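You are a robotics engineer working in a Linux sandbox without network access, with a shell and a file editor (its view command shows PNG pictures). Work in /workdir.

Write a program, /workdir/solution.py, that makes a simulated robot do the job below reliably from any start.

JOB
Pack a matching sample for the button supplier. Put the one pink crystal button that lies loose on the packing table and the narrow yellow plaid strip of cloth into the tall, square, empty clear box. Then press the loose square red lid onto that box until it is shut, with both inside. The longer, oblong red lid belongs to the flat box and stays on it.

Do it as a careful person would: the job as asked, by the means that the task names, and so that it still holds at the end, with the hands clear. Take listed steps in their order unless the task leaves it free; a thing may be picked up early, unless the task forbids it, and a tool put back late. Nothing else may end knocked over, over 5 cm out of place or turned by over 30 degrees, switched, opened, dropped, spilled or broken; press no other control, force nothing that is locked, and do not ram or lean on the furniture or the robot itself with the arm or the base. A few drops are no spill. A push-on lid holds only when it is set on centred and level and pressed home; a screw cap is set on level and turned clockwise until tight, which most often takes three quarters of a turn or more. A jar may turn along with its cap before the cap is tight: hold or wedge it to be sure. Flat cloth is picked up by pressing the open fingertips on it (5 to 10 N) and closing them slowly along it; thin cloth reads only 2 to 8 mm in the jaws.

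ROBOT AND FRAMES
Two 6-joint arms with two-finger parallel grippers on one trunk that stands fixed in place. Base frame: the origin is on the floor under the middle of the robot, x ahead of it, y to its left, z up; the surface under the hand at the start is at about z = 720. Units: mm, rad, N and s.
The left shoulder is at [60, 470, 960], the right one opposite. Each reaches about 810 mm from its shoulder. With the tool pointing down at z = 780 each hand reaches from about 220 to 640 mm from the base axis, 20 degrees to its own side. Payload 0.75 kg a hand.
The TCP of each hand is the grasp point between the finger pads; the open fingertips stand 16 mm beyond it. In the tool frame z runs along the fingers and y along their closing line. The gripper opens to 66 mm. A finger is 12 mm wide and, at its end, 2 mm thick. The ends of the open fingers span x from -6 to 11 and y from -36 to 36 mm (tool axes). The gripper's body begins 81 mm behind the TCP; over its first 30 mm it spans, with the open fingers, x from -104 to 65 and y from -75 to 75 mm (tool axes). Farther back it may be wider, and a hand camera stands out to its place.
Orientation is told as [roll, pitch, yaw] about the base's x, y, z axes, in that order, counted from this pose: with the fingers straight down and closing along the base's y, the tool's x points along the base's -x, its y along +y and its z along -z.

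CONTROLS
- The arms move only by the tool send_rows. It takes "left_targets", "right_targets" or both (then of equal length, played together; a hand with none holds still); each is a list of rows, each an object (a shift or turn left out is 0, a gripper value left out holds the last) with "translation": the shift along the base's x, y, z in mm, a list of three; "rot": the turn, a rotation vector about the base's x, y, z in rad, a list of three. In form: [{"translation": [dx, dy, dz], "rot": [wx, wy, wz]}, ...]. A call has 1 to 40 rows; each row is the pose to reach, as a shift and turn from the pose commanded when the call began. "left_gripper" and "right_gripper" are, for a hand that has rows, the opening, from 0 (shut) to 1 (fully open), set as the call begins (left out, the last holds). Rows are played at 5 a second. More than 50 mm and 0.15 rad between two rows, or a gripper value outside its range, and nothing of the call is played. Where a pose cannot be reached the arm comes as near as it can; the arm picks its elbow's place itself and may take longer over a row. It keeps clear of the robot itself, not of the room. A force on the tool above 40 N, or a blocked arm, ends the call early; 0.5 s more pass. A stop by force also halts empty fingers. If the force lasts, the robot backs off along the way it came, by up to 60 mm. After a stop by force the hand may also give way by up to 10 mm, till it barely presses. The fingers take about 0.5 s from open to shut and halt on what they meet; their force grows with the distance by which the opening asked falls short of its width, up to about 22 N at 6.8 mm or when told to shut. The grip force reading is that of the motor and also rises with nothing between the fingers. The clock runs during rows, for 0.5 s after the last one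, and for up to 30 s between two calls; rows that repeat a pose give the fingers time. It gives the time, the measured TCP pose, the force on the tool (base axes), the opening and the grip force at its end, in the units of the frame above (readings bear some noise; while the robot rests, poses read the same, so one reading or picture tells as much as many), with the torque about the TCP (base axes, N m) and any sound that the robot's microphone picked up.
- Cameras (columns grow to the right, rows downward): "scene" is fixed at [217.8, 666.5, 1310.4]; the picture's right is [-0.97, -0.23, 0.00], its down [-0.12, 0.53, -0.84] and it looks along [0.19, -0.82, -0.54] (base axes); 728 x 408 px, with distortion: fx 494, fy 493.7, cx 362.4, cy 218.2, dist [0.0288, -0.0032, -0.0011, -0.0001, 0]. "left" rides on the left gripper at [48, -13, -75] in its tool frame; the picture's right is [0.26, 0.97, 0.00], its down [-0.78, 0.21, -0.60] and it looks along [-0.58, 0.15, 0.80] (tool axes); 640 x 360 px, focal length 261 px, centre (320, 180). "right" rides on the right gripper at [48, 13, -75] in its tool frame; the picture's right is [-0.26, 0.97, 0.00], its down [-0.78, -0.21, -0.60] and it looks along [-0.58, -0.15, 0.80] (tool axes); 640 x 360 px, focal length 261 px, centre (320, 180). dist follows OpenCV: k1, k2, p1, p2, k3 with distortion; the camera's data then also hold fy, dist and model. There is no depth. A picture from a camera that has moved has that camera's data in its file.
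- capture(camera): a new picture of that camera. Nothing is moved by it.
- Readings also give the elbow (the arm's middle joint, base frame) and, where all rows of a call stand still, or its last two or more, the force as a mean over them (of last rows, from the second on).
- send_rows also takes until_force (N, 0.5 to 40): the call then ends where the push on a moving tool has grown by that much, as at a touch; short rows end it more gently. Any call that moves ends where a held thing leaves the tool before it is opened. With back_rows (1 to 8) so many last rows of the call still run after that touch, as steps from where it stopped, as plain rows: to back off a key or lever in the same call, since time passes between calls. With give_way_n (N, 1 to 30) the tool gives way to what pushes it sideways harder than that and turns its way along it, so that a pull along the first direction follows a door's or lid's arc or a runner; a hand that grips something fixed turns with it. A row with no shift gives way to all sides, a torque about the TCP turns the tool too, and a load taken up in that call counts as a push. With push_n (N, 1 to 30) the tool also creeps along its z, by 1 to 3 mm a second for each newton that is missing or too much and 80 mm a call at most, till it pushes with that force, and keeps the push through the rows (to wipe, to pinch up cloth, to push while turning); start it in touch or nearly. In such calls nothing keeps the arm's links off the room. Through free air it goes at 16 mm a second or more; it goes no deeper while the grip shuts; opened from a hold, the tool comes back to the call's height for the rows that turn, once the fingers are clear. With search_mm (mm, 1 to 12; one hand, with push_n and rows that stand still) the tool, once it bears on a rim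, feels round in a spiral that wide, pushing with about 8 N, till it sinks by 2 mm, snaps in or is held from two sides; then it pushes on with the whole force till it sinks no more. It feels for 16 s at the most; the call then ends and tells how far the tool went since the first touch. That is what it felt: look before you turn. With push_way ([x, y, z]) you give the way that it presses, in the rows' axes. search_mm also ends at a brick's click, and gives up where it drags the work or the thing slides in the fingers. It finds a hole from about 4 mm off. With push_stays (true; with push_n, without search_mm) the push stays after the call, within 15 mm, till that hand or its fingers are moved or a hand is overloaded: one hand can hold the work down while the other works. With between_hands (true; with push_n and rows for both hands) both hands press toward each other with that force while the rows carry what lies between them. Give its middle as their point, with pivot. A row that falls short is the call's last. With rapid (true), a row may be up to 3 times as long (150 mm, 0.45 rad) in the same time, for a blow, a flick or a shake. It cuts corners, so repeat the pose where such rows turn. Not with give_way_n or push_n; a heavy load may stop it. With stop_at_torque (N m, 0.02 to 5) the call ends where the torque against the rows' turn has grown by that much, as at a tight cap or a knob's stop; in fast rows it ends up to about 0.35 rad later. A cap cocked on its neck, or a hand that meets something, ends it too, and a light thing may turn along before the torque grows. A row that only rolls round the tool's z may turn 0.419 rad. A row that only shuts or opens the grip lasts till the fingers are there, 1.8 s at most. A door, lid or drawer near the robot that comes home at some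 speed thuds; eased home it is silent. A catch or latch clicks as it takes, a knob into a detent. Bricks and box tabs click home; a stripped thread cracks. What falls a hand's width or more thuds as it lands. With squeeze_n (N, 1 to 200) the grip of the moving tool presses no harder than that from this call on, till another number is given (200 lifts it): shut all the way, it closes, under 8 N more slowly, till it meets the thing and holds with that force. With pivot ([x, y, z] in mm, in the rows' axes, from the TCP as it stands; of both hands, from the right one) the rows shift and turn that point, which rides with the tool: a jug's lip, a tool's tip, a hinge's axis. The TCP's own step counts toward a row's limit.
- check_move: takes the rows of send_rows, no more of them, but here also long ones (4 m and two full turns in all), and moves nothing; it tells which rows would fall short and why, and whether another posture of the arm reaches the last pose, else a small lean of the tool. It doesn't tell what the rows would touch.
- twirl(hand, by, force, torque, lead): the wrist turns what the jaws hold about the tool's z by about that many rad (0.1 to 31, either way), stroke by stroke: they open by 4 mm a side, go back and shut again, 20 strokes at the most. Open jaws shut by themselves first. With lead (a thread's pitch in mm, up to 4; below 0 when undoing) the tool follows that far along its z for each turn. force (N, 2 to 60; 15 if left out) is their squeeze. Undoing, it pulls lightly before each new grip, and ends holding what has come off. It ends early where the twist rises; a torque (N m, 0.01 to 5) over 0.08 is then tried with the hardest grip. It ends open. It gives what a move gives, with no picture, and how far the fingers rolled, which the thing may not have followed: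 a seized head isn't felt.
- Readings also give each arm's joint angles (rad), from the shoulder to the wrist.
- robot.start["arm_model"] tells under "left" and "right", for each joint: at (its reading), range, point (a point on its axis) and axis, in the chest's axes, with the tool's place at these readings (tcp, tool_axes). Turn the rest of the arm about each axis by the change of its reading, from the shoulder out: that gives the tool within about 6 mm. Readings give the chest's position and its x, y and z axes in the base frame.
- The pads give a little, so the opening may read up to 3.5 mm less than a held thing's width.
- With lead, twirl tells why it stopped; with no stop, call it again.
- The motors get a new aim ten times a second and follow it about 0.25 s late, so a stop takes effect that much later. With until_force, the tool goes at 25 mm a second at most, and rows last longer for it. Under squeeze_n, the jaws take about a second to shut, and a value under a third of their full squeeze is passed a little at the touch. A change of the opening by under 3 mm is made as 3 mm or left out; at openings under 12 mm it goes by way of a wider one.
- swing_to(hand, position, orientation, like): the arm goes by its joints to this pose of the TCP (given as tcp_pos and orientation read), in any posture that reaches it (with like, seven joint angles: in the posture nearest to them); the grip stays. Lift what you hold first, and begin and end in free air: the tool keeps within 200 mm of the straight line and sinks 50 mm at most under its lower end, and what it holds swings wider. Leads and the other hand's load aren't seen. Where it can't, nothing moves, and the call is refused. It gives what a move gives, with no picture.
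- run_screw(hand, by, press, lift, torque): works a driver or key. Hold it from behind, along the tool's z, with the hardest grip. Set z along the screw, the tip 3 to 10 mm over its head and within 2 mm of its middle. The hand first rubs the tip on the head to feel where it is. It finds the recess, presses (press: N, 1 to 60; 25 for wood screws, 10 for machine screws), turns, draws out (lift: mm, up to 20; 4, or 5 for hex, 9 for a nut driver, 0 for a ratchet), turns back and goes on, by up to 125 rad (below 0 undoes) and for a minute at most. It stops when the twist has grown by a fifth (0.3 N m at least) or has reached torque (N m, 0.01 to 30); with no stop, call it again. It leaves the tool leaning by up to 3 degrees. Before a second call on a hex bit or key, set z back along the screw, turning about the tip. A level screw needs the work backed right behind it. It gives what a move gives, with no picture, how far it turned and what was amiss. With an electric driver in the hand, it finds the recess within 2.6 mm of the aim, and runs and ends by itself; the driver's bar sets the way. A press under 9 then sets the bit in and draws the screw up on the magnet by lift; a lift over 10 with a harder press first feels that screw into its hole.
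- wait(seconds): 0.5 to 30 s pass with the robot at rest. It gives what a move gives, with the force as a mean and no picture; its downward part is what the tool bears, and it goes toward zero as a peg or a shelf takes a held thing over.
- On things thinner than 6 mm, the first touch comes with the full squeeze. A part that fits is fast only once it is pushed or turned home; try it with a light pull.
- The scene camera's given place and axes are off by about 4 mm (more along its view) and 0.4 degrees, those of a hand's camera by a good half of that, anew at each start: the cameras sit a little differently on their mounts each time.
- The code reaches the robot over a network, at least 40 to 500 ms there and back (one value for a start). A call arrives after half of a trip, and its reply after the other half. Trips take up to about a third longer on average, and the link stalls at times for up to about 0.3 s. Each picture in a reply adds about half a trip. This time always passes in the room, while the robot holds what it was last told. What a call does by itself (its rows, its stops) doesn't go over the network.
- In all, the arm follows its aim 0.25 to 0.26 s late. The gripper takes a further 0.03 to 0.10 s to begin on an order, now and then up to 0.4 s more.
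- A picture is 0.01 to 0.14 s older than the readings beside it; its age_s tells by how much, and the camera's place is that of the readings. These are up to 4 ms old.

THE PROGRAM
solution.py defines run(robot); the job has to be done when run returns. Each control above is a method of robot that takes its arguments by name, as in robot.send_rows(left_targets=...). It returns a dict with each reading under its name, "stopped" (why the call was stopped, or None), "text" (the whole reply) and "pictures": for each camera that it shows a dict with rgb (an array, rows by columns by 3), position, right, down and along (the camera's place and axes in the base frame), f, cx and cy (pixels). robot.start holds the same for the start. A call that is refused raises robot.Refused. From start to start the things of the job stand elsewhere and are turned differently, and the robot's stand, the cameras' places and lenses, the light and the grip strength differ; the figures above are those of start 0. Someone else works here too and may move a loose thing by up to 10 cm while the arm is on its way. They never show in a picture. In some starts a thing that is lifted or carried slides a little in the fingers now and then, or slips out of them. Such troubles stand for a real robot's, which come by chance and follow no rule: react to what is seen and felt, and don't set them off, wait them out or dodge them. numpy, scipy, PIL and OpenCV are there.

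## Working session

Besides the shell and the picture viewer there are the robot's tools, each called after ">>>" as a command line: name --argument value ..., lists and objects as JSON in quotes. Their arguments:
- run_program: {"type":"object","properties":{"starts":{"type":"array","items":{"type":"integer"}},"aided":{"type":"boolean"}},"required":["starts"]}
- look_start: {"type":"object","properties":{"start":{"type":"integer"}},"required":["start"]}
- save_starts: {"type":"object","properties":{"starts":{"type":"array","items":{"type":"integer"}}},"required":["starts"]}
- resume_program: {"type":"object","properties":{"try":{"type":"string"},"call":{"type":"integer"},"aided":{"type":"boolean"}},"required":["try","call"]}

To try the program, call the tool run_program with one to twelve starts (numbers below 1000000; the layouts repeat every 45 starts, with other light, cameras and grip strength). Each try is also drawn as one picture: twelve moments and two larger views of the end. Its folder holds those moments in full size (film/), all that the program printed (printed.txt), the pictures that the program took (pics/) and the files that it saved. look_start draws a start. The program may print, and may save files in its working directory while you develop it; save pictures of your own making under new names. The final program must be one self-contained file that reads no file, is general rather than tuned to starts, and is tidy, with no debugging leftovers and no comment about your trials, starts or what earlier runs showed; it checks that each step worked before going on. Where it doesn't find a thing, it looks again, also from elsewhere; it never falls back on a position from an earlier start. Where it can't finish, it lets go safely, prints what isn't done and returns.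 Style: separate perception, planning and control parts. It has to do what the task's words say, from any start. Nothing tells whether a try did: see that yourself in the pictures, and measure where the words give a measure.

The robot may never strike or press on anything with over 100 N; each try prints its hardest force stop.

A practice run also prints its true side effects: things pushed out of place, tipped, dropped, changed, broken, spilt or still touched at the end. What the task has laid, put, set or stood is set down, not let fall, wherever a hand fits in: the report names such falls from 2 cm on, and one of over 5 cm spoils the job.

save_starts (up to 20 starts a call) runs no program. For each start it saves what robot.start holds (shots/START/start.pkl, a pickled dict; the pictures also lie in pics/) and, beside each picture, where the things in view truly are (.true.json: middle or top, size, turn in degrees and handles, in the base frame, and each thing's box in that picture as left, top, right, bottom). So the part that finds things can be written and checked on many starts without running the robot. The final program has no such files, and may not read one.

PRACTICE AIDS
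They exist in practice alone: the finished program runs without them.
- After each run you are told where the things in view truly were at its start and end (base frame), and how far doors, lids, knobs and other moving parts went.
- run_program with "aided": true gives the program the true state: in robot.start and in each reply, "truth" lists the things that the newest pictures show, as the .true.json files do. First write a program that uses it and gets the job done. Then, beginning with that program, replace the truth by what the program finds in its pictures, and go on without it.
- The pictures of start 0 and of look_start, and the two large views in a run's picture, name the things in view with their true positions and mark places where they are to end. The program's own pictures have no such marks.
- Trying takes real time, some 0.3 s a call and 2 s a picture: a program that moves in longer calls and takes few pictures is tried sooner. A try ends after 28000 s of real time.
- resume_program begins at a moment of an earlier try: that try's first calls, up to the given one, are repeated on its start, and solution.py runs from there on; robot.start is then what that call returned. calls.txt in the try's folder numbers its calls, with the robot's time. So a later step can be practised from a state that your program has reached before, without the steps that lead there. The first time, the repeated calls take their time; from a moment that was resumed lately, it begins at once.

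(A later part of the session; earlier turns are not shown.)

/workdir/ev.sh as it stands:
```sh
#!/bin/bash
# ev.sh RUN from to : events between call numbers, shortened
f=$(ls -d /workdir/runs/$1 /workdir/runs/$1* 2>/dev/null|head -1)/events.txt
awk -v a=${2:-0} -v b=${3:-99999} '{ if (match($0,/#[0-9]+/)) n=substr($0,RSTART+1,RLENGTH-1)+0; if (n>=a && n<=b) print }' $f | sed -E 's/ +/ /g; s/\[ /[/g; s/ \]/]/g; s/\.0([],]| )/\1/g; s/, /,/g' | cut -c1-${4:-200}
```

```bash
cd /workdir; head -300 src/b_see.py
```

```text
# ======================================================================================
# Perception
# ======================================================================================

def rounded_ring(half_x, half_y, radius, z):
    angles = (np.arange(4)[:, None] + np.linspace(0, 1, 7)) * np.pi / 2
    corners = np.array([[1, 1], [-1, 1], [-1, -1], [1, -1]]) * [half_x - radius, half_y - radius]
    x, y = corners[:, :1] + radius * np.cos(angles), corners[:, 1:] + radius * np.sin(angles)
    return np.c_[x.ravel(), y.ravel(), np.full(x.size, z)]


def lid_hull(half_x, half_y, radius):
    profile = ((0.7, -8.6), (0.0, 5.6), (0.4, 7.0), (1.4, 8.1), (3.0, 8.6))
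    return np.vstack([rounded_ring(half_x - inset, half_y - inset, radius - inset, z) for inset, z in profile])


def make_shape(parts, feature, contrast, symmetry, heights, freedom):
    rests = [upright(0, 0, TABLE + height, yaw) for height in heights for yaw in np.arange(0, symmetry - 1e-6, 7.5 * DEGREE)]
    return Shape(parts, np.vstack(parts), feature, contrast, symmetry, rests, freedom)


def leaning_rests(hull):
    """The ways in which a square lid may lean on something or lie askew on the box."""
    rests = []
    for tilt, toward, yaw in product((20, 38, 55, 72), np.arange(0, 360, 30), np.arange(0, 90, 15)):
        attitude = turn(z=toward * DEGREE) @ turn(y=tilt * DEGREE) @ turn(z=yaw * DEGREE)
        heights = [-transform(attitude, hull)[:, 2].min()] + [BOX_HEIGHT] * (tilt < 45)
        rests += [shift(z=TABLE + height) @ attitude for height in heights]
    return rests


Shape = namedtuple("Shape", "parts hull feature contrast symmetry rests freedom")
BOX_FLANGE = np.vstack([rounded_ring(59, 59, 26.5, 91.8), rounded_ring(59, 59, 26.5, 89.8)])
BOX_BODY = np.vstack([rounded_ring(55, 55, 23, 89.8), rounded_ring(49.1, 49.1, 21.5, 1.5)])
SHAPES = {
    "lid": make_shape([lid_hull(62.3, 62.3, 28.6)], "red", 0.15, np.pi / 2, (9, 40, 70, 96), (14, 12)),
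    "oblong lid": make_shape([lid_hull(84.8, 48.8, 29.4)], "red", 0.15, np.pi, [59.5], (1, 0.3)),
    "box": make_shape([BOX_FLANGE, BOX_BODY], "tint", 0.016, np.pi / 2, [0], (0.3, 0.1)),
}
LIDS = ("lid", "oblong lid")
LEANING = leaning_rests(SHAPES["lid"].hull)
Fit = namedtuple("Fit", "view information gradient support coverage surprise searched")


def table_white(rgb):
    """The colour in which a camera shows the white table."""
    pixels = rgb.reshape(-1, 3)[::7].astype(np.float32)
    order = np.argsort(pixels.sum(axis=1))
    return np.median(pixels[order[int(0.8 * len(order)):int(0.95 * len(order))]], axis=0)


class Picture:
    """One picture: its lens, its colour features and the joint readings that belong to it."""

    def __init__(self, camera, data, joints, white):
        self.camera, self.joints = camera, joints
        self.focal = np.array([data["f"], data.get("fy", data["f"])])
        self.centre = np.array([data["cx"], data["cy"]]) - 0.5
        self.distortion = np.zeros(5) if data.get("dist") is None else np.array(data["dist"], float)
        colour = cv2.GaussianBlur(data["rgb"].astype(np.float32), (0, 0), 0.7) / white
        red, green, blue = cv2.split(colour)
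        brightest, self.grey = colour.max(axis=2), colour.mean(axis=2)
        self.features = {
            "red": red - green,
            "tint": cv2.GaussianBlur(blue - red, (0, 0), 0.7),
            "pink": np.minimum(red - green, 2.5 * (blue - green)) / (brightest + 0.1),
            "yellow": (np.minimum(red, green) - blue - np.abs(red - 1.15 * green) / 2) / (brightest + 0.1),
        }
        self.is_red = (red - np.maximum(green, blue)) > 0.35 * brightest + 0.03
        self.is_dark = (brightest < 0.36) & ~self.is_red
        self.red_patches = cv2.connectedComponents(self.is_red.astype(np.uint8))[1]
        self.is_plain = (brightest - colour.min(axis=2) < 0.17 * brightest) & (brightest > 0.42)
        self.is_smooth = np.abs(self.grey - cv2.blur(self.grey, (5, 5))) < 0.03
        self.is_burnt = (data["rgb"].min(axis=2) > 251).astype(np.float32)
        self.blind = {"red": self.is_dark.astype(np.float32), "tint": (~self.is_plain).astype(np.float32)}

    def take_dark_as_background(self):
        """For views in which no part of the robot can be in front of the lid."""
        self.blind["red"] = np.zeros_like(self.grey)

    def footprint(self, hull, view):
        """The pixels that a convex body covers, given its pose in the camera."""
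        points, mask = transform(view, hull), np.zeros(self.grey.shape, np.uint8)
        if view[2, 3] > 40:
            corners = np.round(8 * np.clip(self.project(points), -3000, 3000)).astype(np.int32)
            cv2.fillConvexPoly(mask, cv2.convexHull(corners), 1, shift=3)
        return mask > 0

    def project(self, points):
        """Pixels of points that are given in the camera's frame."""
        plane = points[..., :2] / np.maximum(points[..., 2:], 1.0)
        if self.distortion.any():
            k1, k2, p1, p2, k3 = self.distortion
            x, y = plane[..., 0], plane[..., 1]
            r2 = np.minimum(x * x + y * y, 2.0)
            gain = 1 + r2 * (k1 + r2 * (k2 + r2 * k3)) + 2 * (p1 * y + p2 * x)
            plane = np.stack([x * gain + p2 * r2, y * gain + p1 * r2], axis=-1)
        return plane * self.focal + self.centre

    def cast(self, camera, pixels, height):
        """Where the rays through these pixels meet a level plane."""
        plane = (np.reshape(pixels, (-1, 1, 2)) - self.centre) / self.focal
        plane = cv2.undistortPoints(plane, np.eye(3), self.distortion)[:, 0]
        rays = np.c_[plane, np.ones(len(plane))] @ camera[:3, :3].T
        return camera[:3, 3] + rays * (height - camera[2, 3]) / np.minimum(rays[:, 2:], -1e-3)

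    def top_view(self, camera, image, middle, height, half, outside=0.0):
        """An image resampled onto a level square, one cell to the mm, with rows along x."""
        steps = np.arange(-half, half + 1.0)
        x, y = np.meshgrid(middle[0] + steps, middle[1] + steps, indexing="ij")
        points = np.stack([x, y, np.full_like(x, height)], axis=-1)
        return sample(image, self.project(transform(invert(camera), points)), outside)


def sample(image, pixels, outside=0.0):
    return cv2.remap(image.astype(np.float32, copy=False), pixels.astype(np.float32), None,
                     cv2.INTER_LINEAR, borderMode=cv2.BORDER_CONSTANT, borderValue=outside)


def silhouette(picture, hull, view, count):
    """Points along a convex body's outline: on the body, in the picture, and outward normals."""
    seen = transform(view, hull)
    pixels = picture.project(seen)
    first = cv2.convexHull(pixels.astype(np.float32), returnPoints=False)[:, 0]
    second = np.roll(first, -1)
    sides = pixels[second] - pixels[first]
    lengths = np.hypot(*sides.T) + 1e-9
    ends = np.cumsum(lengths)
    along = np.arange(count) * ends[-1] / count
    k = np.searchsorted(ends, along, "right")
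    share = 1 - (ends[k] - along) / lengths[k]
    depth = np.maximum(seen[:, 2], 1.0)
    share = share * depth[first[k]] / (share * depth[first[k]] + (1 - share) * depth[second[k]])
    points = hull[first[k]] + share[:, None] * (hull[second[k]] - hull[first[k]])
    normals = sides[k, ::-1] * [1, -1] / lengths[k, None]
    return points, picture.project(transform(view, points)), normals


def beyond(ring, pixels):
    """How far pixels lie outside a silhouette."""
    _, rim, normals = ring
    return (pixels @ normals.T - np.sum(rim * normals, axis=1)).max(axis=1)


def outline(picture, shape, view, cover):
    """The silhouette of a shape made of convex parts, less where tabs may hang or another body covers it."""
    rings = [silhouette(picture, part, view, 40 + 120 // len(shape.parts)) for part in shape.parts]
    points, pixels, normals = (np.vstack(column) for column in zip(*rings))
    keep = np.all([beyond(ring, pixels) > -0.05 for ring in rings], axis=0)
    if shape.feature == "red":
        keep &= (points[:, 2] > 0) | (np.abs(points[:, :2]).min(axis=1) > LID_TAB)
    if cover is not None:
        keep &= beyond(silhouette(picture, cover, view, 40), pixels) > 5 * picture.focal[0] / view[2, 3]
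    return points[keep], pixels[keep], normals[keep]


def outline_score(picture, shape, pixels, normals, gap):
    """How well each row of pixels runs along the edge of the shape's colour; 1 is best."""
    inner, outer = pixels - gap * normals, pixels + gap * normals
    feature, blind = picture.features[shape.feature], picture.blind[shape.feature]
    inside = sample(feature, inner)
    score = np.clip((inside - sample(feature, outer)) / shape.contrast, -1, 1)
    if shape.feature == "red":
        score = np.where(inside > shape.contrast, np.maximum(score, 0.25), -1)
    return np.where(sample(blind, inner, 1) + sample(blind, outer, 1) > 0.3, 0.1, score).mean(axis=1)


def find_edges(picture, shape, pixels, normals, reach):
    """For each outline point: was an edge found, is it hidden, and how far out does it lie."""
    def across(image):
        return np.mean([sample(image, lines + k * beside) for k in range(-2, 3)], axis=0)

    steps = np.arange(-reach - 1.5, reach + 1.6, 0.5)
    lines = pixels[:, None] + steps[:, None] * normals[:, None]
    beside = 1.5 * normals[:, None, ::-1] * [1, -1]
    values = across(picture.features[shape.feature])
    blind = cv2.dilate(sample(picture.blind[shape.feature], lines, 1), np.ones((1, 11))) > 0.3
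    drop, hidden = values[:, :-4] - values[:, 4:], blind[:, blind.shape[1] // 2]
    if shape.feature == "red":
        hidden = hidden | (values.min(axis=1) > shape.contrast) & (values[:, -1] > 0.5 * values[:, 0])
    else:
        grey = across(picture.grey)
        lighter = grey[:, :-4] - grey[:, 4:]
        drop += 0.2 * np.maximum(lighter * (grey[:, 4:] < 0.8), -lighter * (grey[:, 4:] > 0.55))
        hidden = hidden | (sample(picture.is_burnt, lines).mean(axis=1) > 0.8)
    drop = np.where(blind[:, 2:-2], 0, drop)
    steps, before, peak, after = steps[3:-3], drop[:, :-2], drop[:, 1:-1], drop[:, 2:]
    is_peak = (peak > 0.5 * shape.contrast) & (peak >= np.maximum(before, after)) & (np.minimum(before, after) > 0)
    best = np.argmax(is_peak * np.sqrt(np.abs(peak)) * np.exp(-0.5 * (steps / reach) ** 2), axis=1)
    found, before, peak, after = (table[np.arange(len(best)), best] for table in (is_peak, before, peak, after))
    offset = steps[best] + 0.25 * (before - after) / np.minimum(before - 2 * peak + after, -1e-6)
    return found & ~hidden, hidden, offset


def pixel_slopes(picture, view, points):
    """How the pixels of a shape's points move with a twist of the shape."""
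    seen = transform(view, points)
    depth = np.maximum(seen[:, 2], 1.0)[:, None, None]
    by_shift = np.concatenate([np.broadcast_to(np.eye(2), (len(seen), 2, 2)), -seen[:, :2, None] / depth], axis=2)
    by_shift = by_shift * picture.focal[:, None] / depth @ view[:3, :3]
    return np.concatenate([by_shift, np.cross(points[:, None], by_shift)], axis=2)


def coarse_offset(picture, shape, view, spread, ring):
    """The shift in the picture, within the uncertainty, that lays the outline on its edges."""
    points, pixels, normals = (column[::2] for column in ring)
    slopes = pixel_slopes(picture, view, points)
    common = slopes.mean(axis=0)
    scatter = common @ spread @ common.T + np.eye(2)
    warp = np.sqrt(np.einsum("nij,jk,nik->n", slopes - common, spread, slopes - common).mean())
    gap = float(np.clip(warp, 2, 6))
    radius = min(3.5 * np.sqrt(np.linalg.eigvalsh(scatter)[-1]), 90)
    offsets = np.reshape(np.meshgrid(*2 * [np.linspace(-radius, radius, 2 * int(radius / gap * 1.5) + 1)]), (2, -1)).T
    unlikely = np.einsum("ni,ij,nj->n", offsets, np.linalg.inv(scatter), offsets)
    scores = outline_score(picture, shape, pixels + offsets[:, None], normals, gap) - 0.005 * unlikely
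    return offsets[np.argmax(scores)], gap, radius


def fit_outline(picture, shape, view, spread, cover=None):
    """Lays a shape on its edges, given its expected pose in the camera and that pose's covariance."""
    if view[2, 3] < 40 or np.abs(view[:2, 3]).max() > 2 * view[2, 3]:
        return None
    tolerance = max(0.9 if shape.feature == "red" else 1.3, 0.8 * picture.focal[0] / np.linalg.norm(view[:3, 3]))
    ring = outline(picture, shape, view, cover)
    if len(ring[0]) < 30:
        return None
    offset, gap, radius = coarse_offset(picture, shape, view, spread, ring)
    error = np.zeros(6)
    for reach in np.ceil(np.array([2 * gap, 2 * gap, 1.5 * gap, gap, 2, 2]) * max(1, tolerance / 1.5)):
        current = view @ from_twist(error)
        points, pixels, normals = outline(picture, shape, current, cover)
        found, hidden, distance = find_edges(picture, shape, pixels + offset, normals, reach)
        if found.sum() < 15:
            return None
        slopes = np.einsum("ni,nij->nj", normals, pixel_slopes(picture, current, points))[found]
        misses = distance[found]
        distance = misses + normals[found] @ offset
        for _ in range(4):
            weights = 0.12 / (0.5 * tolerance) ** 2 / (1 + (misses / max(reach / 4, 0.5 * tolerance)) ** 2)
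            information, gradient = slopes.T * weights @ slopes, slopes.T * weights @ distance
            step = np.linalg.solve(np.eye(6) + spread @ information, spread @ gradient - error)
            misses = distance - slopes @ step
        error, offset = error + step, np.zeros(2)
    good = np.sum(np.abs(misses) < tolerance)
    return Fit(current, information, gradient, good / np.sum(~hidden), good / len(hidden),
               error @ np.linalg.solve(spread, error), radius > 20 * tolerance)


def is_sound(fit):
    """The farther a fit lies from what was expected, the more of its outline must be seen."""
    return (fit is not None and fit.support > 0.58 + 0.012 * fit.surprise + 0.12 * fit.searched
            and fit.coverage > 0.25 + 0.2 * fit.searched)


def red_areas(picture, covered):
    """How much red a footprint covers, how much else it covers, and how much adjoining red it leaves bare."""
    patches = picture.red_patches[covered & (picture.blind["red"] == 0)]
    red = np.count_nonzero(patches)
    adjoining = np.bincount(picture.red_patches.ravel())[np.unique(patches[patches > 0])].sum()
    return red, len(patches) - red, adjoining - red


def sweep(picture, camera, shape, rests):
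    """Moves a shape over the table in each resting pose; yields the best matches with their scores."""
    cell, to_camera = 72.0, invert(camera)
    grid = np.array([(x, y, 0.0) for x, y in product(np.arange(-34, 35, 4), repeat=2)]) @ camera[:3, :3]
    for x, y in product(*(np.arange(low + cell / 2, high + cell / 2, cell) for low, high in WORK_AREA)):
        for height in {round(rest[2, 3] / 15) for rest in rests}:
            middle = transform(to_camera, [x, y, 15 * height + shape.hull[:, 2].mean()])
            if middle[2] < 100 or np.any(np.abs(picture.project(middle) - picture.centre) > picture.centre + 30):
                continue
            offsets = grid
            if shape.feature == "red":
                offsets = grid[sample(picture.is_red, picture.project(middle + grid[None]))[0] > 0.5]
            for rest in rests:
                if len(offsets) and round(rest[2, 3] / 15) == height:
                    view = to_camera @ shift(x, y) @ rest
                    points, _, normals = silhouette(picture, shape.hull, view, 48)
                    pixels = picture.project(transform(view, points) + offsets[:, None])
                    scores = outline_score(picture, shape, pixels, normals, max(2.0, 3.0 * picture.focal[0] / middle[2]))
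                    if scores.max() > 0.4:
                        yield scores.max(), camera @ shift(*offsets[np.argmax(scores)]) @ view


def distinct(matches):
    """The poses of scored matches, best first, without those that are much like a better one."""
    poses = []
    for _, pose in sorted(matches, key=lambda match: -match[0]):
        if not any(np.linalg.norm(pose[:3, 3] - other[:3, 3]) < 25 and pose[:3, 2] @ other[:3, 2] > 0.96 for other in poses):
            poses.append(pose)
            yield pose


class World:
    """A Kalman filter over the joint offsets, the cameras' mounts and the poses of the things."""

    CAMERAS = ("left", "right", "scene")
    BLOCKS = ("left joints", "right joints", "jitter") + CAMERAS + tuple(SHAPES)

    def __init__(self, start, chains, joints):
```

```bash
cd /workdir; tail -n +301 src/b_see.py
```

```text
        self.chains, self.state, self.holder = chains, {"jitter": np.eye(4)}, {}
        self.covariance = np.zeros((6 * len(self.BLOCKS),) * 2)
        self.last_joints, self.lid_may_lean = dict(joints), False
        for side in SIDES:
            self.state[side + " joints"] = np.zeros(6)
            self._reset(side + " joints", np.array([1.2, 1.5, 1.5, 2.5, 2.5, 2.5]) * DEGREE)
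        for camera in self.CAMERAS:
            data = start["pictures"][camera]
            pose = from_axes([data["right"], data["down"], data["along"]], data["position"])
            if camera in SIDES:
                pose = invert(chains[camera].hand(joints[camera])) @ pose
            self.state[camera] = pose
            self._reset(camera, np.repeat([1.7, 0.25 * DEGREE] if camera in SIDES else [5, 0.4 * DEGREE], 3))

    def _span(self, block):
        first = 6 * self.BLOCKS.index(block)
        return slice(first, first + 6)

    def _reset(self, block, deviations):
        span = self._span(block)
        self.covariance[span, :] = self.covariance[:, span] = 0
        self.covariance[span, span] = np.diag(np.square(deviations))

    def _locate(self, name, joints, state):
        """The pose of a camera or thing, and its twist in the base frame for each filter entry."""
        pose, slopes = state[name], np.zeros((6, len(self.covariance)))
        side = name if name in SIDES else self.holder.get(name)
        if side:
            hand, slopes[:, self._span(side + " joints")] = self.chains[side].chain(
                joints[side] + state[side + " joints"])
            pose = hand @ pose
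        slopes[:, self._span(name)] = adjoint(pose)
        if name in self.CAMERAS:
            pose = pose @ state["jitter"]
            slopes[:, self._span("jitter")] = adjoint(pose)
        return pose, slopes

    def _view(self, picture, name, state):
        camera, camera_slopes = self._locate(picture.camera, picture.joints, state)
        thing, thing_slopes = self._locate(name, picture.joints, state)
        return invert(camera) @ thing, adjoint(invert(thing)) @ (thing_slopes - camera_slopes)

    def _corrected(self, change):
        return {block: value + change[self._span(block)] if value.ndim == 1
                else value @ from_twist(change[self._span(block)]) for block, value in self.state.items()}

    def snapshot(self):
        return dict(self.state), dict(self.holder), self.covariance.copy()

    def restore(self, snapshot):
        self.state, self.holder, self.covariance = (part.copy() for part in snapshot)

    def offsets(self, side):
        return self.state[side + " joints"]

    def knows(self, name):
        return name in self.state

    def pose(self, name):
        """A thing's pose: in the base frame, or in the frame of the hand that holds it."""
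        return self.state[name]

    def camera(self, picture):
        return self._locate(picture.camera, picture.joints, self.state)[0]

    def put(self, name, pose, across, height, tilt, yaw, holder=None):
        """Starts a thing's estimate afresh, with these standard deviations."""
        self.state[name], self.holder[name] = pose, holder
        self._reset(name, [across, across, height, tilt * DEGREE, tilt * DEGREE, yaw * DEGREE])

    def loosen(self, name):
        """Allows for a nudge to a thing that stands on the table."""
        if self.knows(name):
            self.put(name, self.state[name], 5, 0.5, 0.2, 3)

    def settle_lid(self):
        """A lid that seems to lie low and nearly level does lie flat on the table."""
        lid = self.state["lid"]
        if lid[2, 3] < TABLE + 28 and tilt_of(lid) < 15 * DEGREE:
            self.put("lid", upright(*lid[:2, 3], TABLE + 8.6, yaw_of(lid)), 8, 1, 1, 4)

    def forget(self, name):
        self.state.pop(name, None)
        self.holder.pop(name, None)

    def begin(self, picture):
        """Allows for the sag that changes with the posture and for each picture's own error."""
        for side in SIDES:
            travel = np.abs(picture.joints[side] - self.last_joints[side]).max()
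            span = self._span(side + " joints")
            self.covariance[span, span] += np.eye(6) * travel * (0.12 * DEGREE) ** 2
        self.last_joints = picture.joints
        self.state["jitter"] = np.eye(4)
        self._reset("jitter", np.repeat([1.0, 0.15 * DEGREE], 3))

    def match(self, picture, name):
        view, slopes = self._view(picture, name, self.state)
        cover, neighbour = None, dict(zip(LIDS, LIDS[::-1])).get(name)
        if self.knows(neighbour):
            cover = transform(invert(view) @ self._view(picture, neighbour, self.state)[0], SHAPES[neighbour].hull)
        return fit_outline(picture, SHAPES[name], view, slopes @ self.covariance @ slopes.T, cover)

    def absorb(self, picture, name, fit):
        change = np.zeros(len(self.covariance))
        for _ in range(3):
            view, slopes = self._view(picture, name, self._corrected(change))
            miss = to_twist(invert(fit.view) @ view) - slopes @ change
            link = self.covariance @ slopes.T
            gain = link @ np.linalg.inv(np.eye(6) + fit.information @ slopes @ link)
            change = gain @ (fit.gradient - fit.information @ miss)
        self.state = self._corrected(change)
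        covariance = self.covariance - gain @ fit.information @ link.T
        self.covariance = (covariance + covariance.T) / 2

    def footprint(self, picture, name):
        return picture.footprint(SHAPES[name].hull, self._view(picture, name, self.state)[0])

    def bare_red(self, picture):
        """The share of the red at the lids that their estimates do not account for."""
        covered = [self.footprint(picture, name) for name in LIDS if self.knows(name)]
        red, _, bare = red_areas(picture, np.any(covered, axis=0))
        return bare / max(red + bare, 1)

    def track(self, picture, name, coverage=0.0):
        """Refines a thing's pose from a picture; False if it does not show where expected."""
        fit = self.match(picture, name) if self.knows(name) else None
        if not is_sound(fit) or fit.coverage < coverage:
            return False
        saved = self.snapshot()
        self.absorb(picture, name, fit)
        if name in LIDS and not self.holder.get("lid") and self.bare_red(picture) > 0.11:
            self.restore(saved)
            return False
        return True

    def glimpsed(self, picture, name):
        """Whether the little that a picture can show of a thing's outline is where it should be."""
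        fit = self.match(picture, name)
        return fit is not None and fit.support > 0.85 and fit.surprise < 10

    def candidates(self, picture, name):
        """Rough poses, best first, at which a thing may stand in a picture."""
        camera, shape = self.camera(picture), SHAPES[name]
        rests = shape.rests + LEANING * (name == "lid" and self.lid_may_lean)
        found = islice(distinct(sweep(picture, camera, shape, rests)), 12 if len(rests) < 100 else 18)
        return [pose for pose in found if name != "box" or looks_empty(picture, camera, pose)]

    def assume(self, name, pose):
        """Starts a thing's estimate from a rough pose, keeping to the side that was called its front."""
        if self.knows(name) and not self.holder[name]:
            step = SHAPES[name].symmetry
            pose = pose @ turn(z=step * round((yaw_of(self.pose(name)) - yaw_of(pose)) / step))
        self.put(name, pose, 15, *SHAPES[name].freedom, 6)

    def _try_pose(self, picture, name, pose):
        """Where a thing would be found from a rough pose, and its fit; the filter stays as it is."""
        saved = self.snapshot()
        for lid in LIDS:
            self.forget(lid)
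        self.assume(name, pose)
        fit = self.match(picture, name)
        if fit is not None:
            self.absorb(picture, name, fit)
            pose = self.pose(name)
        self.restore(saved)
        return pose, fit

    def _trials(self, picture, name):
        """The poses at which a thing may stand in a picture, each with its fit."""
        for pose in self.candidates(picture, name):
            for _ in range(3):
                pose, fit = self._try_pose(picture, name, pose)
                if fit is None or fit.support > 0.9 and fit.coverage > 0.7:
                    break
            if fit is not None:
                yield pose, fit

    def _box_guesses(self, picture):
        trials = sorted(self._trials(picture, "box"), key=lambda trial: -trial[1].coverage)
        return [{"box": pose} for pose, fit in trials if is_sound(fit)]

    def _lid_guesses(self, picture):
        """Both lids are sought together, as either can hide or mimic the other: the pair must fill the red."""
        lids, oblongs = ([({name: pose}, picture.footprint(SHAPES[name].hull, fit.view), fit.coverage - 0.01 * fit.surprise)
                          for pose, fit in self._trials(picture, name) if is_sound(fit) or name != "lid"] for name in LIDS)
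        if self.knows("oblong lid"):
            oblongs.append(({}, self.footprint(picture, "oblong lid"), 1.0))
        guesses = []
        for (lid, covered, edges), (oblong, also_covered, more_edges) in product(lids, [*oblongs, ({}, False, 0.0)]):
            red, other, bare = red_areas(picture, covered | also_covered)
            guesses.append(((red - other / 2 - bare) * (1 + 0.6 * edges + 0.1 * more_edges), {**lid, **oblong}))
        return [guess for _, guess in sorted(guesses, key=lambda guess: -guess[0])]

    def find(self, picture, name):
        """Searches a whole picture for the lid or the box and starts its estimate anew; False if it is not there."""
        saved = self.snapshot()
        for guess in (self._lid_guesses if name == "lid" else self._box_guesses)(picture)[:3]:
            for thing, pose in guess.items():
                self.assume(thing, pose)
            if self.track(picture, name, coverage=0.45):
                if "oblong lid" in guess:
                    self.track(picture, "oblong lid")
                return True
            self.restore(saved)
        return False


def looks_empty(picture, camera, box):
    """Tells the box from the clear tubs that are full of buttons."""
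    steps = np.linspace(-42, 42, 22)
    floor = np.array([[(x, y, z) for x, y in product(steps, steps)] for z in (5.0, 50.0)])
    pixels = picture.project(transform(invert(camera) @ box, floor))
    packed = (picture.features["yellow"] > 0.1) | (picture.features["pink"] > 0.1)
    counted = sample(~(picture.is_dark | picture.is_red | packed), pixels) > 0.9
    return counted.any() and sample(picture.is_plain & picture.is_smooth, pixels)[counted].mean() > 0.6


def coloured_patches(picture, camera, mask, height):
    """The middle and area of each patch of a mask that lies in the work area, on a level plane."""
    for contour in cv2.findContours(mask.astype(np.uint8), cv2.RETR_EXTERNAL, cv2.CHAIN_APPROX_NONE)[0]:
        if len(contour) < 6:
            continue
        outline = picture.cast(camera, cv2.convexHull(contour).astype(float), height)
        moments = cv2.moments(outline[:, :2].astype(np.float32))
        if moments["m00"] > 1:
            middle = np.array([moments["m10"] / moments["m00"], moments["m01"] / moments["m00"], height])
            if all(low < value < high for value, (low, high) in zip(middle, WORK_AREA)):
                yield middle, moments["m00"]


def find_red(picture, camera):
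    """The middles of the red patches that are large enough to hold a lid, largest first."""
    patches = sorted(coloured_patches(picture, camera, picture.is_red, TABLE + 60), key=lambda patch: -patch[1])
    return [middle for middle, area in patches if area > 2000]


def find_button(picture, camera, expected=None, height=TABLE + 2.6):
    """The middle of the pink button that lies by itself on a smooth ground, or None."""
    pink, best = picture.features["pink"] > 0.13, (0.83, None)
    ignored = picture.is_dark | picture.is_red | (picture.features["yellow"] > 0.1)
    counted = cv2.dilate(ignored.astype(np.uint8), np.ones((5, 5))) == 0
    radius = np.hypot(*np.mgrid[-40:41, -40:41])
    for middle, area in coloured_patches(picture, camera, pink, height):
        if 55 < area < 260:
            around = (radius > 13) & (radius < 40) & (picture.top_view(camera, counted, middle, height, 40) > 0.9)
            if around.sum() > 1200:
                smooth = picture.top_view(camera, picture.is_smooth & ~pink, middle, height, 40)
                score = smooth[around].mean() - 0.08 * abs(np.log(area / 130))
                if expected is not None and np.linalg.norm(middle - expected) < 60:
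                    score += 0.3
                if score > best[0]:
                    best = score, middle
    return best[1]


Strip = namedtuple("Strip", "middle points depth")


def find_strip(picture, camera, height=TABLE + 1):
    """The yellow plaid strip: its middle, its points, and a map of their distance from its edge."""
    yellow = picture.features["yellow"]
    joined = cv2.morphologyEx((yellow > 0.2).astype(np.uint8), cv2.MORPH_CLOSE, np.ones((5, 5)))
    disc, half, best = cv2.getStructuringElement(cv2.MORPH_ELLIPSE, (13, 13)), 85, (200, None)
    for middle, area in coloured_patches(picture, camera, joined, height):
        if not 120 < area < 7000:
            continue
        colour, plain, smooth = (picture.top_view(camera, image, middle, height, half)
                                 for image in (yellow, picture.is_plain, picture.is_smooth))
        cloth = cv2.morphologyEx((colour > 0.2).astype(np.uint8), cv2.MORPH_CLOSE, disc) & (plain < 0.5)
        labels = cv2.connectedComponents(cv2.dilate(cloth, disc))[1] * cloth
        if not labels.any():
            continue
        cloth = (labels == np.bincount(labels[labels > 0]).argmax()).astype(np.uint8)
        around = cv2.dilate(cloth, disc, iterations=3) > cv2.dilate(cloth, disc)
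        merit = np.percentile(colour[cloth > 0], 75) + 0.4 * np.mean((plain * smooth)[around])
        if best[0] < cloth.sum() < 3000 and merit > 0.47:
            cells = np.argwhere(cloth)[::5]
            points = np.c_[cells - half, np.zeros(len(cells))] + middle
            best = cloth.sum(), Strip(middle, points, cv2.distanceTransform(cloth, cv2.DIST_L2, 5))
    return best[1]
```

```bash
cd /workdir; cat src/c_plan.py; ./ev.sh 031_start10 212 228
```

```text
# ======================================================================================
# Planning
# ======================================================================================

Prism = namedtuple("Prism", "pose half_x half_y radius top")
PLATFORM = Prism(shift(-328), 500, 900, 1, 835)
LONGEST_STRETCH = 577.0
TRAVEL_HEIGHT = TABLE + 135
AIM = np.array([0.0, -0.27, 0.963])


def outline_distance(prism, points):
    """How far points lie outside a prism's outline, seen from above."""
    local = np.abs(transform(invert(prism.pose), points)[..., :2])
    beyond = local - [prism.half_x - prism.radius, prism.half_y - prism.radius]
    return np.linalg.norm(np.maximum(beyond, 0), axis=-1) + np.minimum(beyond.max(axis=-1), 0) - prism.radius


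def hand_points(opening):
    """Points on the fingers, the rail and the cameras, in the hand's frame."""
    sections = ((0, -5, 5, 2), (-16, -10, 9, 8), (-40, -19, 17, 15), (-66, -30, 26, 25), (-96, -26, 20, 26))
    points = [(x, sign * (opening / 2 + y), z) for z, back, front, thick in sections
              for x, y, sign in product((back, front), (0, thick), (1, -1))]
    points += product((-35, 25), (-76, -38, 0, 38, 76), (-96, -116))
    points += product((40, 62), (-25, 0, 25), (-89, -110))
    points += product((-116, -90, -60), (-22, 22), (-113, -156))
    return np.array(points, float)


def hand_pose(position, yaw, lean=0.0, toward=0.0):
    """Fingers down and turned by yaw, then leant so that they point a little toward a bearing."""
    return shift(*position) @ turn(lean * np.sin(toward), -lean * np.cos(toward)) @ turn(z=yaw) @ DOWN


def backed_off(pose, distance):
    return pose @ shift(z=-distance)


def edge_grip(edge, flip, out, height, lean=0.0, along=0.0):
    """The hand astride one of the four edges of a square thing, in that thing's frame."""
    return turn(z=edge * np.pi / 2) @ shift(along, out, height) @ turn(y=-lean) @ turn(z=flip * np.pi) @ DOWN


def room_needed(grasp, opening):
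    """Points, low enough to meet the box, that the hand passes on its way into a grasp."""
    points = np.vstack([transform(backed_off(grasp, back), hand_points(opening)) for back in (0, 45)])
    return points[points[:, 2] < TABLE + BOX_HEIGHT + 7]


def box_prism(box):
    return Prism(box, 62, 62, 27, TABLE + BOX_HEIGHT + 8)


class Planner:
    """Chooses hand poses and the box's path from the estimates; it moves nothing."""

    def __init__(self, chains, world):
        self.chains, self.world = chains, world

    def obstacles(self, *names):
        sizes = {"box": (60, 60, 26, BOX_HEIGHT), "lid": (63, 63, 28, 17), "oblong lid": (86, 50, 29, 10)}
        prisms = []
        for name in names or sizes:
            if self.world.knows(name) and not self.world.holder[name]:
                pose, (*outline, height) = self.world.pose(name), sizes[name]
                prisms.append(Prism(upright(*pose[:3, 3], yaw_of(pose)), *outline, pose[2, 3] + height))
        return prisms

    def clearance(self, pose, opening, obstacles):
        points = transform(pose, hand_points(opening))
        return min(np.maximum(outline_distance(prism, points), points[:, 2] - prism.top).min()
                   for prism in [PLATFORM, *obstacles])

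    def may_fit(self, side, pose, opening, obstacles, margin):
        return 200 < self.chains[side].stretch(pose) < LONGEST_STRETCH and self.clearance(pose, opening, obstacles) > margin

    def fits(self, side, pose, opening=66, obstacles=(), margin=5):
        return self.may_fit(side, pose, opening, obstacles, margin) and self.chains[side].posture(pose) is not None

    def nearer_side(self, point):
        return min(SIDES, key=lambda side: self.chains[side].range_to(point))

    def parking(self, side):
        sign = np.sign(self.chains[side].shoulder[1])
        return hand_pose([290, 400 * sign, 1000], 0.0)

    def eased(self, side, pose):
        """The pose, leant outward as little as brings it into reach."""
        bearing = self.chains[side].bearing(pose[:3, 3])
        for lean in np.arange(0, 50, 4) * DEGREE:
            leant = placed_at(turn(lean * np.sin(bearing), -lean * np.cos(bearing)) @ pose, pose[:3, 3])
            if self.chains[side].stretch(leant) < LONGEST_STRETCH:
                break
        return leant

    def aimed(self, side, target, distance, attitude):
        """The hand, in this attitude, placed so that its camera sees a point clear of the fingers."""
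        mount = self.world.pose(side)
        return placed_at(attitude, target - attitude[:3, :3] @ transform(mount, AIM * distance))

    def viewpoint(self, side, target, distance=300, roll=0.0, sway=0.0):
        """A reachable pose from which the hand's camera looks down on a point, or None."""
        bearing = self.chains[side].bearing(target)
        for lean, share, farther in product(np.arange(0, 50, 8) * DEGREE, (1, 0.6, 0), (0, 50)):
            attitude = turn(sway * np.cos(bearing), sway * np.sin(bearing)) @ hand_pose(
                [0, 0, 0], bearing + share * roll, lean, bearing)
            pose = self.aimed(side, target, distance + farther, attitude)
            if pose[2, 3] > TRAVEL_HEIGHT - 10 and self.fits(side, pose, 66, self.obstacles(), 25):
                return pose
        return None

    def lookout(self, side, box):
        """A viewpoint on the box that leaves the other hand room to work over it, or None."""
        target = box[:3, 3] + [0, 0, 75]
        inward = -np.sign(self.chains[side].shoulder[1]) * np.pi / 2
        room = [Prism(box, 185, 185, 185, 2000)]
        for distance, lean, share in product((390, 440, 490), np.array([24, 32, 40]) * DEGREE, (0.3, 0.7, 1, 0)):
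            toward = inward + share * (self.chains[side].bearing(target) - inward)
            pose = self.aimed(side, target, distance, hand_pose([0, 0, 0], toward, lean, toward))
            if pose[2, 3] > TRAVEL_HEIGHT and self.fits(side, pose, 66, room, 5):
                return pose
        return None

    def _first_grasp(self, options, opening):
        """Of (cost, side, pose) options at the table, the cheapest; at need one that the box is in the way of."""
        rooms = (self.obstacles(), 14), (self.obstacles(), 8), (self.obstacles("lid", "oblong lid"), 6)
        for (obstacles, margin), (_, side, pose) in product(rooms, sorted(options, key=lambda option: option[0])):
            if all(self.fits(side, backed_off(pose, back), opening, obstacles, margin) for back in (0, 45)):
                return side, pose
        return None, None

    def _leans(self, side, point):
        """(lean, bearing) pairs: upright, or leant outward, toward the robot or away from the box."""
        bearings = [self.chains[side].bearing(point), np.pi]
        if self.world.knows("box"):
            bearings.append(np.arctan2(*(self.world.pose("box")[:2, 3] - point[:2])[::-1]))
        return [(0.0, 0.0), *product(np.array([10, 18, 26, 34, 42]) * DEGREE, bearings)]

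    def button_grasp(self, button, strip, opening):
        options = []
        for side in SIDES:
            bearing = self.chains[side].bearing(button)
            for (lean, toward), yaw in product(self._leans(side, button), np.arange(-12, 12) * 15 * DEGREE):
                pose = hand_pose(button, yaw, lean, toward)
                if abs(pose[2, 1]) > 0.06:
                    continue
                pose = pose @ shift(x=np.clip(7 * pose[2, 0], -3, 3))
                pose[2, 3] = TABLE + 5 * abs(pose[2, 0])
                cost = lean / DEGREE + 4 * abs(wrap(yaw - bearing)) + 0.05 * self.chains[side].range_to(button)
                if strip is not None:
                    local = np.abs(transform(invert(pose), strip.points))
                    cost += 2 * np.sum((local[:, 0] < 7) & (local[:, 1] < opening / 2 + 5))
                options.append((cost, side, pose))
        return self._first_grasp(options, opening)

    def strip_grasp(self, strip, opening):
        """Both fingertips on the cloth, closing along it, where it will hang shortest."""
        half = len(strip.depth) // 2
        spots = strip.points[:, :2] - strip.middle[:2] + half
        hang = np.linalg.norm(spots[:, None] - spots, axis=2).max(axis=1)
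        steps = np.linspace(-1, 1, 9)[:, None] * (opening / 2 + 2)
        options = []
        for yaw in np.arange(-24, 24) * 7.5 * DEGREE:
            lines = spots[:, None] + steps * [-np.sin(yaw), np.cos(yaw)]
            depth = np.minimum(sample(strip.depth, lines[..., ::-1]), 6)
            merit = depth.min(axis=1) + depth.mean(axis=1) - 0.15 * hang
            spot = strip.points[np.argmax(merit)]
            for side, lean in product(SIDES, np.array([0, 10, -10, 20, -20, 32, -32]) * DEGREE):
                pose = hand_pose([*spot[:2], TABLE + 5 * abs(np.sin(lean))], yaw, lean, yaw)
                roll = wrap(yaw - self.chains[side].bearing(spot))
                cost = -8 * merit.max() + abs(lean) / DEGREE + 3 * abs(roll) + 0.05 * self.chains[side].range_to(spot)
                options.append((cost, side, pose))
        return self._first_grasp(options, opening)

    def release_pose(self, side, box, hand, height):
        """The upright hand inside the box, turned as little as may be from how it is, or None."""
        bearing = self.chains[side].bearing(box[:3, 3])
        wanted = bearing + np.clip(wrap(yaw_of(hand @ invert(DOWN)) - bearing), -1.2, 1.2)
        yaws = yaw_of(box) + np.arange(8) * np.pi / 4
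        for yaw in sorted(yaws, key=lambda yaw: abs(wrap(yaw - wanted))):
            pose = hand_pose([*box[:2, 3], TABLE + height], yaw)
            if self.fits(side, pose, 36, self.obstacles("lid", "oblong lid")):
                return pose
        return None

    def box_route(self, box, cost, obstacles, loose):
        """Poses along a free path to the spot of least cost; cost(x, y) is infinite where unfit."""
        cells = np.stack(np.meshgrid(np.arange(240, 730, 5.0), np.arange(-220, 330, 5.0), indexing="ij"), axis=-1)
        cells = np.concatenate([cells, np.zeros_like(cells[..., :1])], axis=-1)
        attitude = turn(z=yaw_of(box))
        rim = transform(attitude, rounded_ring(62, 62, 27, 0))[::2]
        room = np.full(cells.shape[:2], 500.0)
        for prism in obstacles:
            room = np.minimum(room, outline_distance(prism, cells[..., None, :] + rim).min(axis=-1))
        space = room.copy()
        if len(loose):
            gaps = outline_distance(box_prism(attitude), loose - cells[..., None, :]).min(axis=-1)
            room, space = np.minimum(room, gaps + 5), np.minimum(space, gaps - 25)

        def least_room(starts, ends):
            lines = starts[:, None] + np.linspace(0, 1, 40)[:, None] * (ends - starts)[:, None]
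            return sample(room, (lines[..., 1::-1] - cells[0, 0, 1::-1]) / 5).min(axis=1)

        start = box[None, :3, 3] * [1, 1, 0]
        needed = min(10.0, least_room(start, start)[0] - 1)
        spots = cells.reshape(-1, 3)
        costs = cost(spots) + 8 * np.maximum(14 - space.ravel(), 0) + np.where(room.ravel() > 2, 0, np.inf)
        corners = np.vstack([start, cells[::5, ::5].reshape(-1, 3)])
        corners = corners[least_room(np.broadcast_to(start, corners.shape), corners) > needed]
        for index in np.argsort(costs)[:300]:
            goal = spots[index]
            free = corners[least_room(corners, np.broadcast_to(goal, corners.shape)) > min(needed, room.flat[index] - 1)]
            if np.isfinite(costs[index]) and len(free):
                corner = free[np.argmin(np.linalg.norm(free - start, axis=1) * 1.01 + np.linalg.norm(free - goal, axis=1))]
                legs = [np.linspace(a, b, int(np.linalg.norm(b - a) / 12) + 2)[1:] for a, b in ((start[0], corner), (corner, goal))]
                return [placed_at(box, [x, y, TABLE]) for x, y, _ in np.vstack([start, *legs])]
        return None

    def slide_grip(self, route, height, opening, obstacles):
        """The arm and edge grip that slide the box farthest along a route, and the part they cover."""
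        travelled = np.cumsum([0] + [flat_distance(a, b) for a, b in zip(route, route[1:])])
        styles = [(lean * DEGREE, 0) for lean in (0, 18, -18, 28, -28, 36, -36)]
        styles += [(sign * 45 * DEGREE, -sign * along) for sign, along in product((1, -1), (0, 15))]
        options = []
        for side, edge, flip, (lean, along) in product(SIDES, range(4), range(2), styles):
            grip = edge_grip(edge, flip, BOX_WALL, height(lean), lean, along)
            count = 0
            while count < len(route) and self.may_fit(side, route[count] @ grip, opening, obstacles, 8):
                count += 1
            if count > 1:
                stretch = max(self.chains[side].stretch(route[k] @ grip) for k in (0, count - 1))
                merit = travelled[count - 1] + 40 * (count == len(route)) - 30 * lean ** 2 - 0.2 * max(stretch - 540, 0)
                options.append((merit - 2 * (flip != (lean < 0)), side, grip, count))
        for _, side, grip, count in sorted(options, key=lambda option: -option[0]):
            ends = [backed_off(route[k] @ grip, back) for k, back in product((0, count - 1), (0, 45))]
            postures = [self.chains[side].posture(pose) for pose in ends]
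            if all(joints is not None for joints in postures) and np.ptp([joints[5] for joints in postures]) < 2:
                return side, grip, route[:count]
        return None, None, None

    def lid_path(self, side, box, lid_in_hand, hand):
        """Hand poses that hook the tilted lid over a corner of the box, draw it across and level it."""
        to_hand = invert(lid_in_hand)
        bearing = self.chains[side].bearing(box[:3, 3])
        options = []
        for quarter, corner in product(range(4), product((1, -1), repeat=2)):
            low = np.array([*corner, 0]) / np.sqrt(2)
            if low @ to_hand[:3, 3] < 15:
                continue
            frame = box @ turn(z=quarter * np.pi / 2)
            stages = ((13, 132, 11), (13, 107, 11), (-9, 107, 11), (-13, 101, 6), (-17, 95, 1), (-19, 91, 0))
            lids = [frame @ shift(*(low * out + [0, 0, z])) @ turn(*np.cross([0, 0, tilt * DEGREE], low))
                    for out, z, tilt in stages]
            outward = -(frame[:3, :3] @ low)[:2] @ [np.cos(bearing), np.sin(bearing)]
            stretch = self.chains[side].stretch(lids[-1] @ to_hand)
            swing = np.linalg.norm(step_between(hand, lids[0] @ to_hand)[3:])
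            options.append((0.02 * max(stretch - 520, 0) - outward + 0.15 * min(swing, 1), [lid @ to_hand for lid in lids]))
        for _, poses in sorted(options, key=lambda option: option[0]):
            if all(self.fits(side, poses[k], 22) for k in (0, 1, -1)):
                return poses
        return None

    def lid_grip(self, lid, box, opening):
        """The hand and rim grip that suit the lid as it lies and, if may be, also serve to set it on."""
        around = self.obstacles("oblong lid", "box")
        under = [prism for prism in around if outline_distance(prism, lid[:3, 3]) < 0 and prism.top > lid[2, 3] - 30]
        for lean in np.array([0, 18, 30, 42]) * DEGREE:
            options = []
            for side, edge, flip, sign in product(SIDES, range(4), range(2), {lean, -lean}):
                grip = edge_grip(edge, flip, LID_RIM, LID_RECESS + 5 * np.sin(lean), sign)
                grasp = lid @ grip
                if (grasp[2, 2] < -0.62 and transform(grasp, hand_points(opening))[:, 2].min() > TABLE + 3
                        and all(self.fits(side, backed_off(grasp, back), opening, around, -1) for back in (0, 45))):
                    pressed = transform(lid, grip[:3, 3] * 0.8)
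                    cost = min([max(outline_distance(prism, pressed), -10) for prism in under], default=0)
                    cost += 3 * max(8 - self.clearance(grasp, opening, around), 0) * (not under)
                    path = self.lid_path(side, box, invert(grip), grasp)
                    roll = 100 if path is None else self.chains[side].posture(path[0])[5] - self.chains[side].posture(grasp)[5]
                    options.append((cost + abs(roll) + 0.05 * self.chains[side].stretch(grasp), side, grip))
            if options:
                return min(options, key=lambda option: option[0])[1:]
        return None, None

    def offering(self, side):
        """The level hand, midway between the arms, that holds the lid out to the other one."""
        inward = -np.sign(self.chains[side].shoulder[1]) * np.pi / 2
        return hand_pose([390, 0, TABLE + 280], 0.0, np.pi / 2, inward)

    def taking_grip(self, lid_in_giver):
        """The rim grip that faces the giving hand across the lid, in the lid's frame."""
        giver = invert(lid_in_giver)
        facing = giver @ turn(x=np.pi)
        grips = [edge_grip(edge, flip, LID_RIM, LID_RECESS) for edge, flip in product(range(4), range(2))]
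        return min(grips, key=lambda grip: np.linalg.norm(step_between(facing, grip) * np.repeat([1, 100], 3)))

    def free_spot(self, side, hand, load):
        """A hand pose near the given one that sets a load, given in the hand's frame, on the bare table."""
        options, rim = [], rounded_ring(62, 62, 28, 0)
        for x, y, quarter in product(np.arange(250, 520, 15), np.arange(-260, 280, 20), range(-1, 3)):
            spot = upright(x, y, TABLE, yaw_of(hand @ load) + quarter * np.pi / 2)
            room = min(outline_distance(prism, transform(spot, rim)).min() for prism in [PLATFORM, *self.obstacles()])
            if room > 12 and (y > -160 or x < 380):
                pose = spot @ invert(load)
                options.append((flat_distance(pose, hand) + 40 * abs(quarter) - 4 * min(room, 35), side, pose))
        return self._first_grasp(options, 33)[1]


 mv #212 l [263.5 69.9 1004.7] miss [-3.1 -2.3 0.2] op 65.8 F [-7.5,16.7,-6.4] str 524 
 see #213 left lid:0.96/0.96/1 obl:0.92/0.92/0 box:- lid[304.2 22.1 812.4] y12 t0.3 T[308,17,811] y-169 t0
== slide_box #213 t=328.7
 mv #214 l [263.5 69.3 1004.1] miss [-0.4 -0.2 -0.4] op 65.8 F [-9.1,16.1,-6.3] str 524 
 see #215 left lid:0.97/0.97/0 obl:0.92/0.92/0 box:- lid[304.1 22.1 812.4] y12 t0.4 T[308,17,811] y-169 t0
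 mv #216 l [292.8 75.9 861.5] miss [1. -0.7 0.6] op 32.8 F [0.9,-0.7,6.4] str 474 
 see #217 left lid:0.97/0.28/1 obl:- box:- lid[304.1 22. 812.4] y12 t0.5 T[308,17,811] y-169 t0
 mv #218 l [292.7 75.9 844.5] miss [-0.7 -0.2 0.3] op 32.8 F [-8.3,13.5,1.3] str 470 
 mv #219 l [292.7 75.9 825.5] miss [0.3 0.7 -0.8] op 32.8 F [1.5,-1.9,5.9] str 467 
 mv #221 l [292.7 75.9 820.5] miss [-0.8 0. -2.2] op 32.8 F [-2.2,5.2,2.8] str 466 touch
 mv #224 l [292.7 75.9 814.5] miss [-0.4 -0.7 2.9] op 32.5 F [-0.9,1.3,9.9] str 465 touch
 !! None stopped in row 1 (left hand): the force on the tool passed its limit at 40 N (the readings are from after the stop); the commanded pose is now the measured one
PRINT Trying again: the left hand was stopped: stopped in row 1 (left hand): the force on the tool passed its limit at 40 N (the readings are from after the stop); the commanded pose is now the measur
== recover #225 t=341.9
 grip l 24 -> 23.9
 mv #227 l [292.2 75.2 857.6] miss [-0.1 1. -3.5] op 23.9 F [-0.3,-0.1,-9.3] str 474 
 mv #228 l [292.1 76.3 855.] miss [0.1 -0.2 -0.4] op 23.9 F [1.9,-2,-7.6] str 473 
== restore_box #228 t=345.8
```

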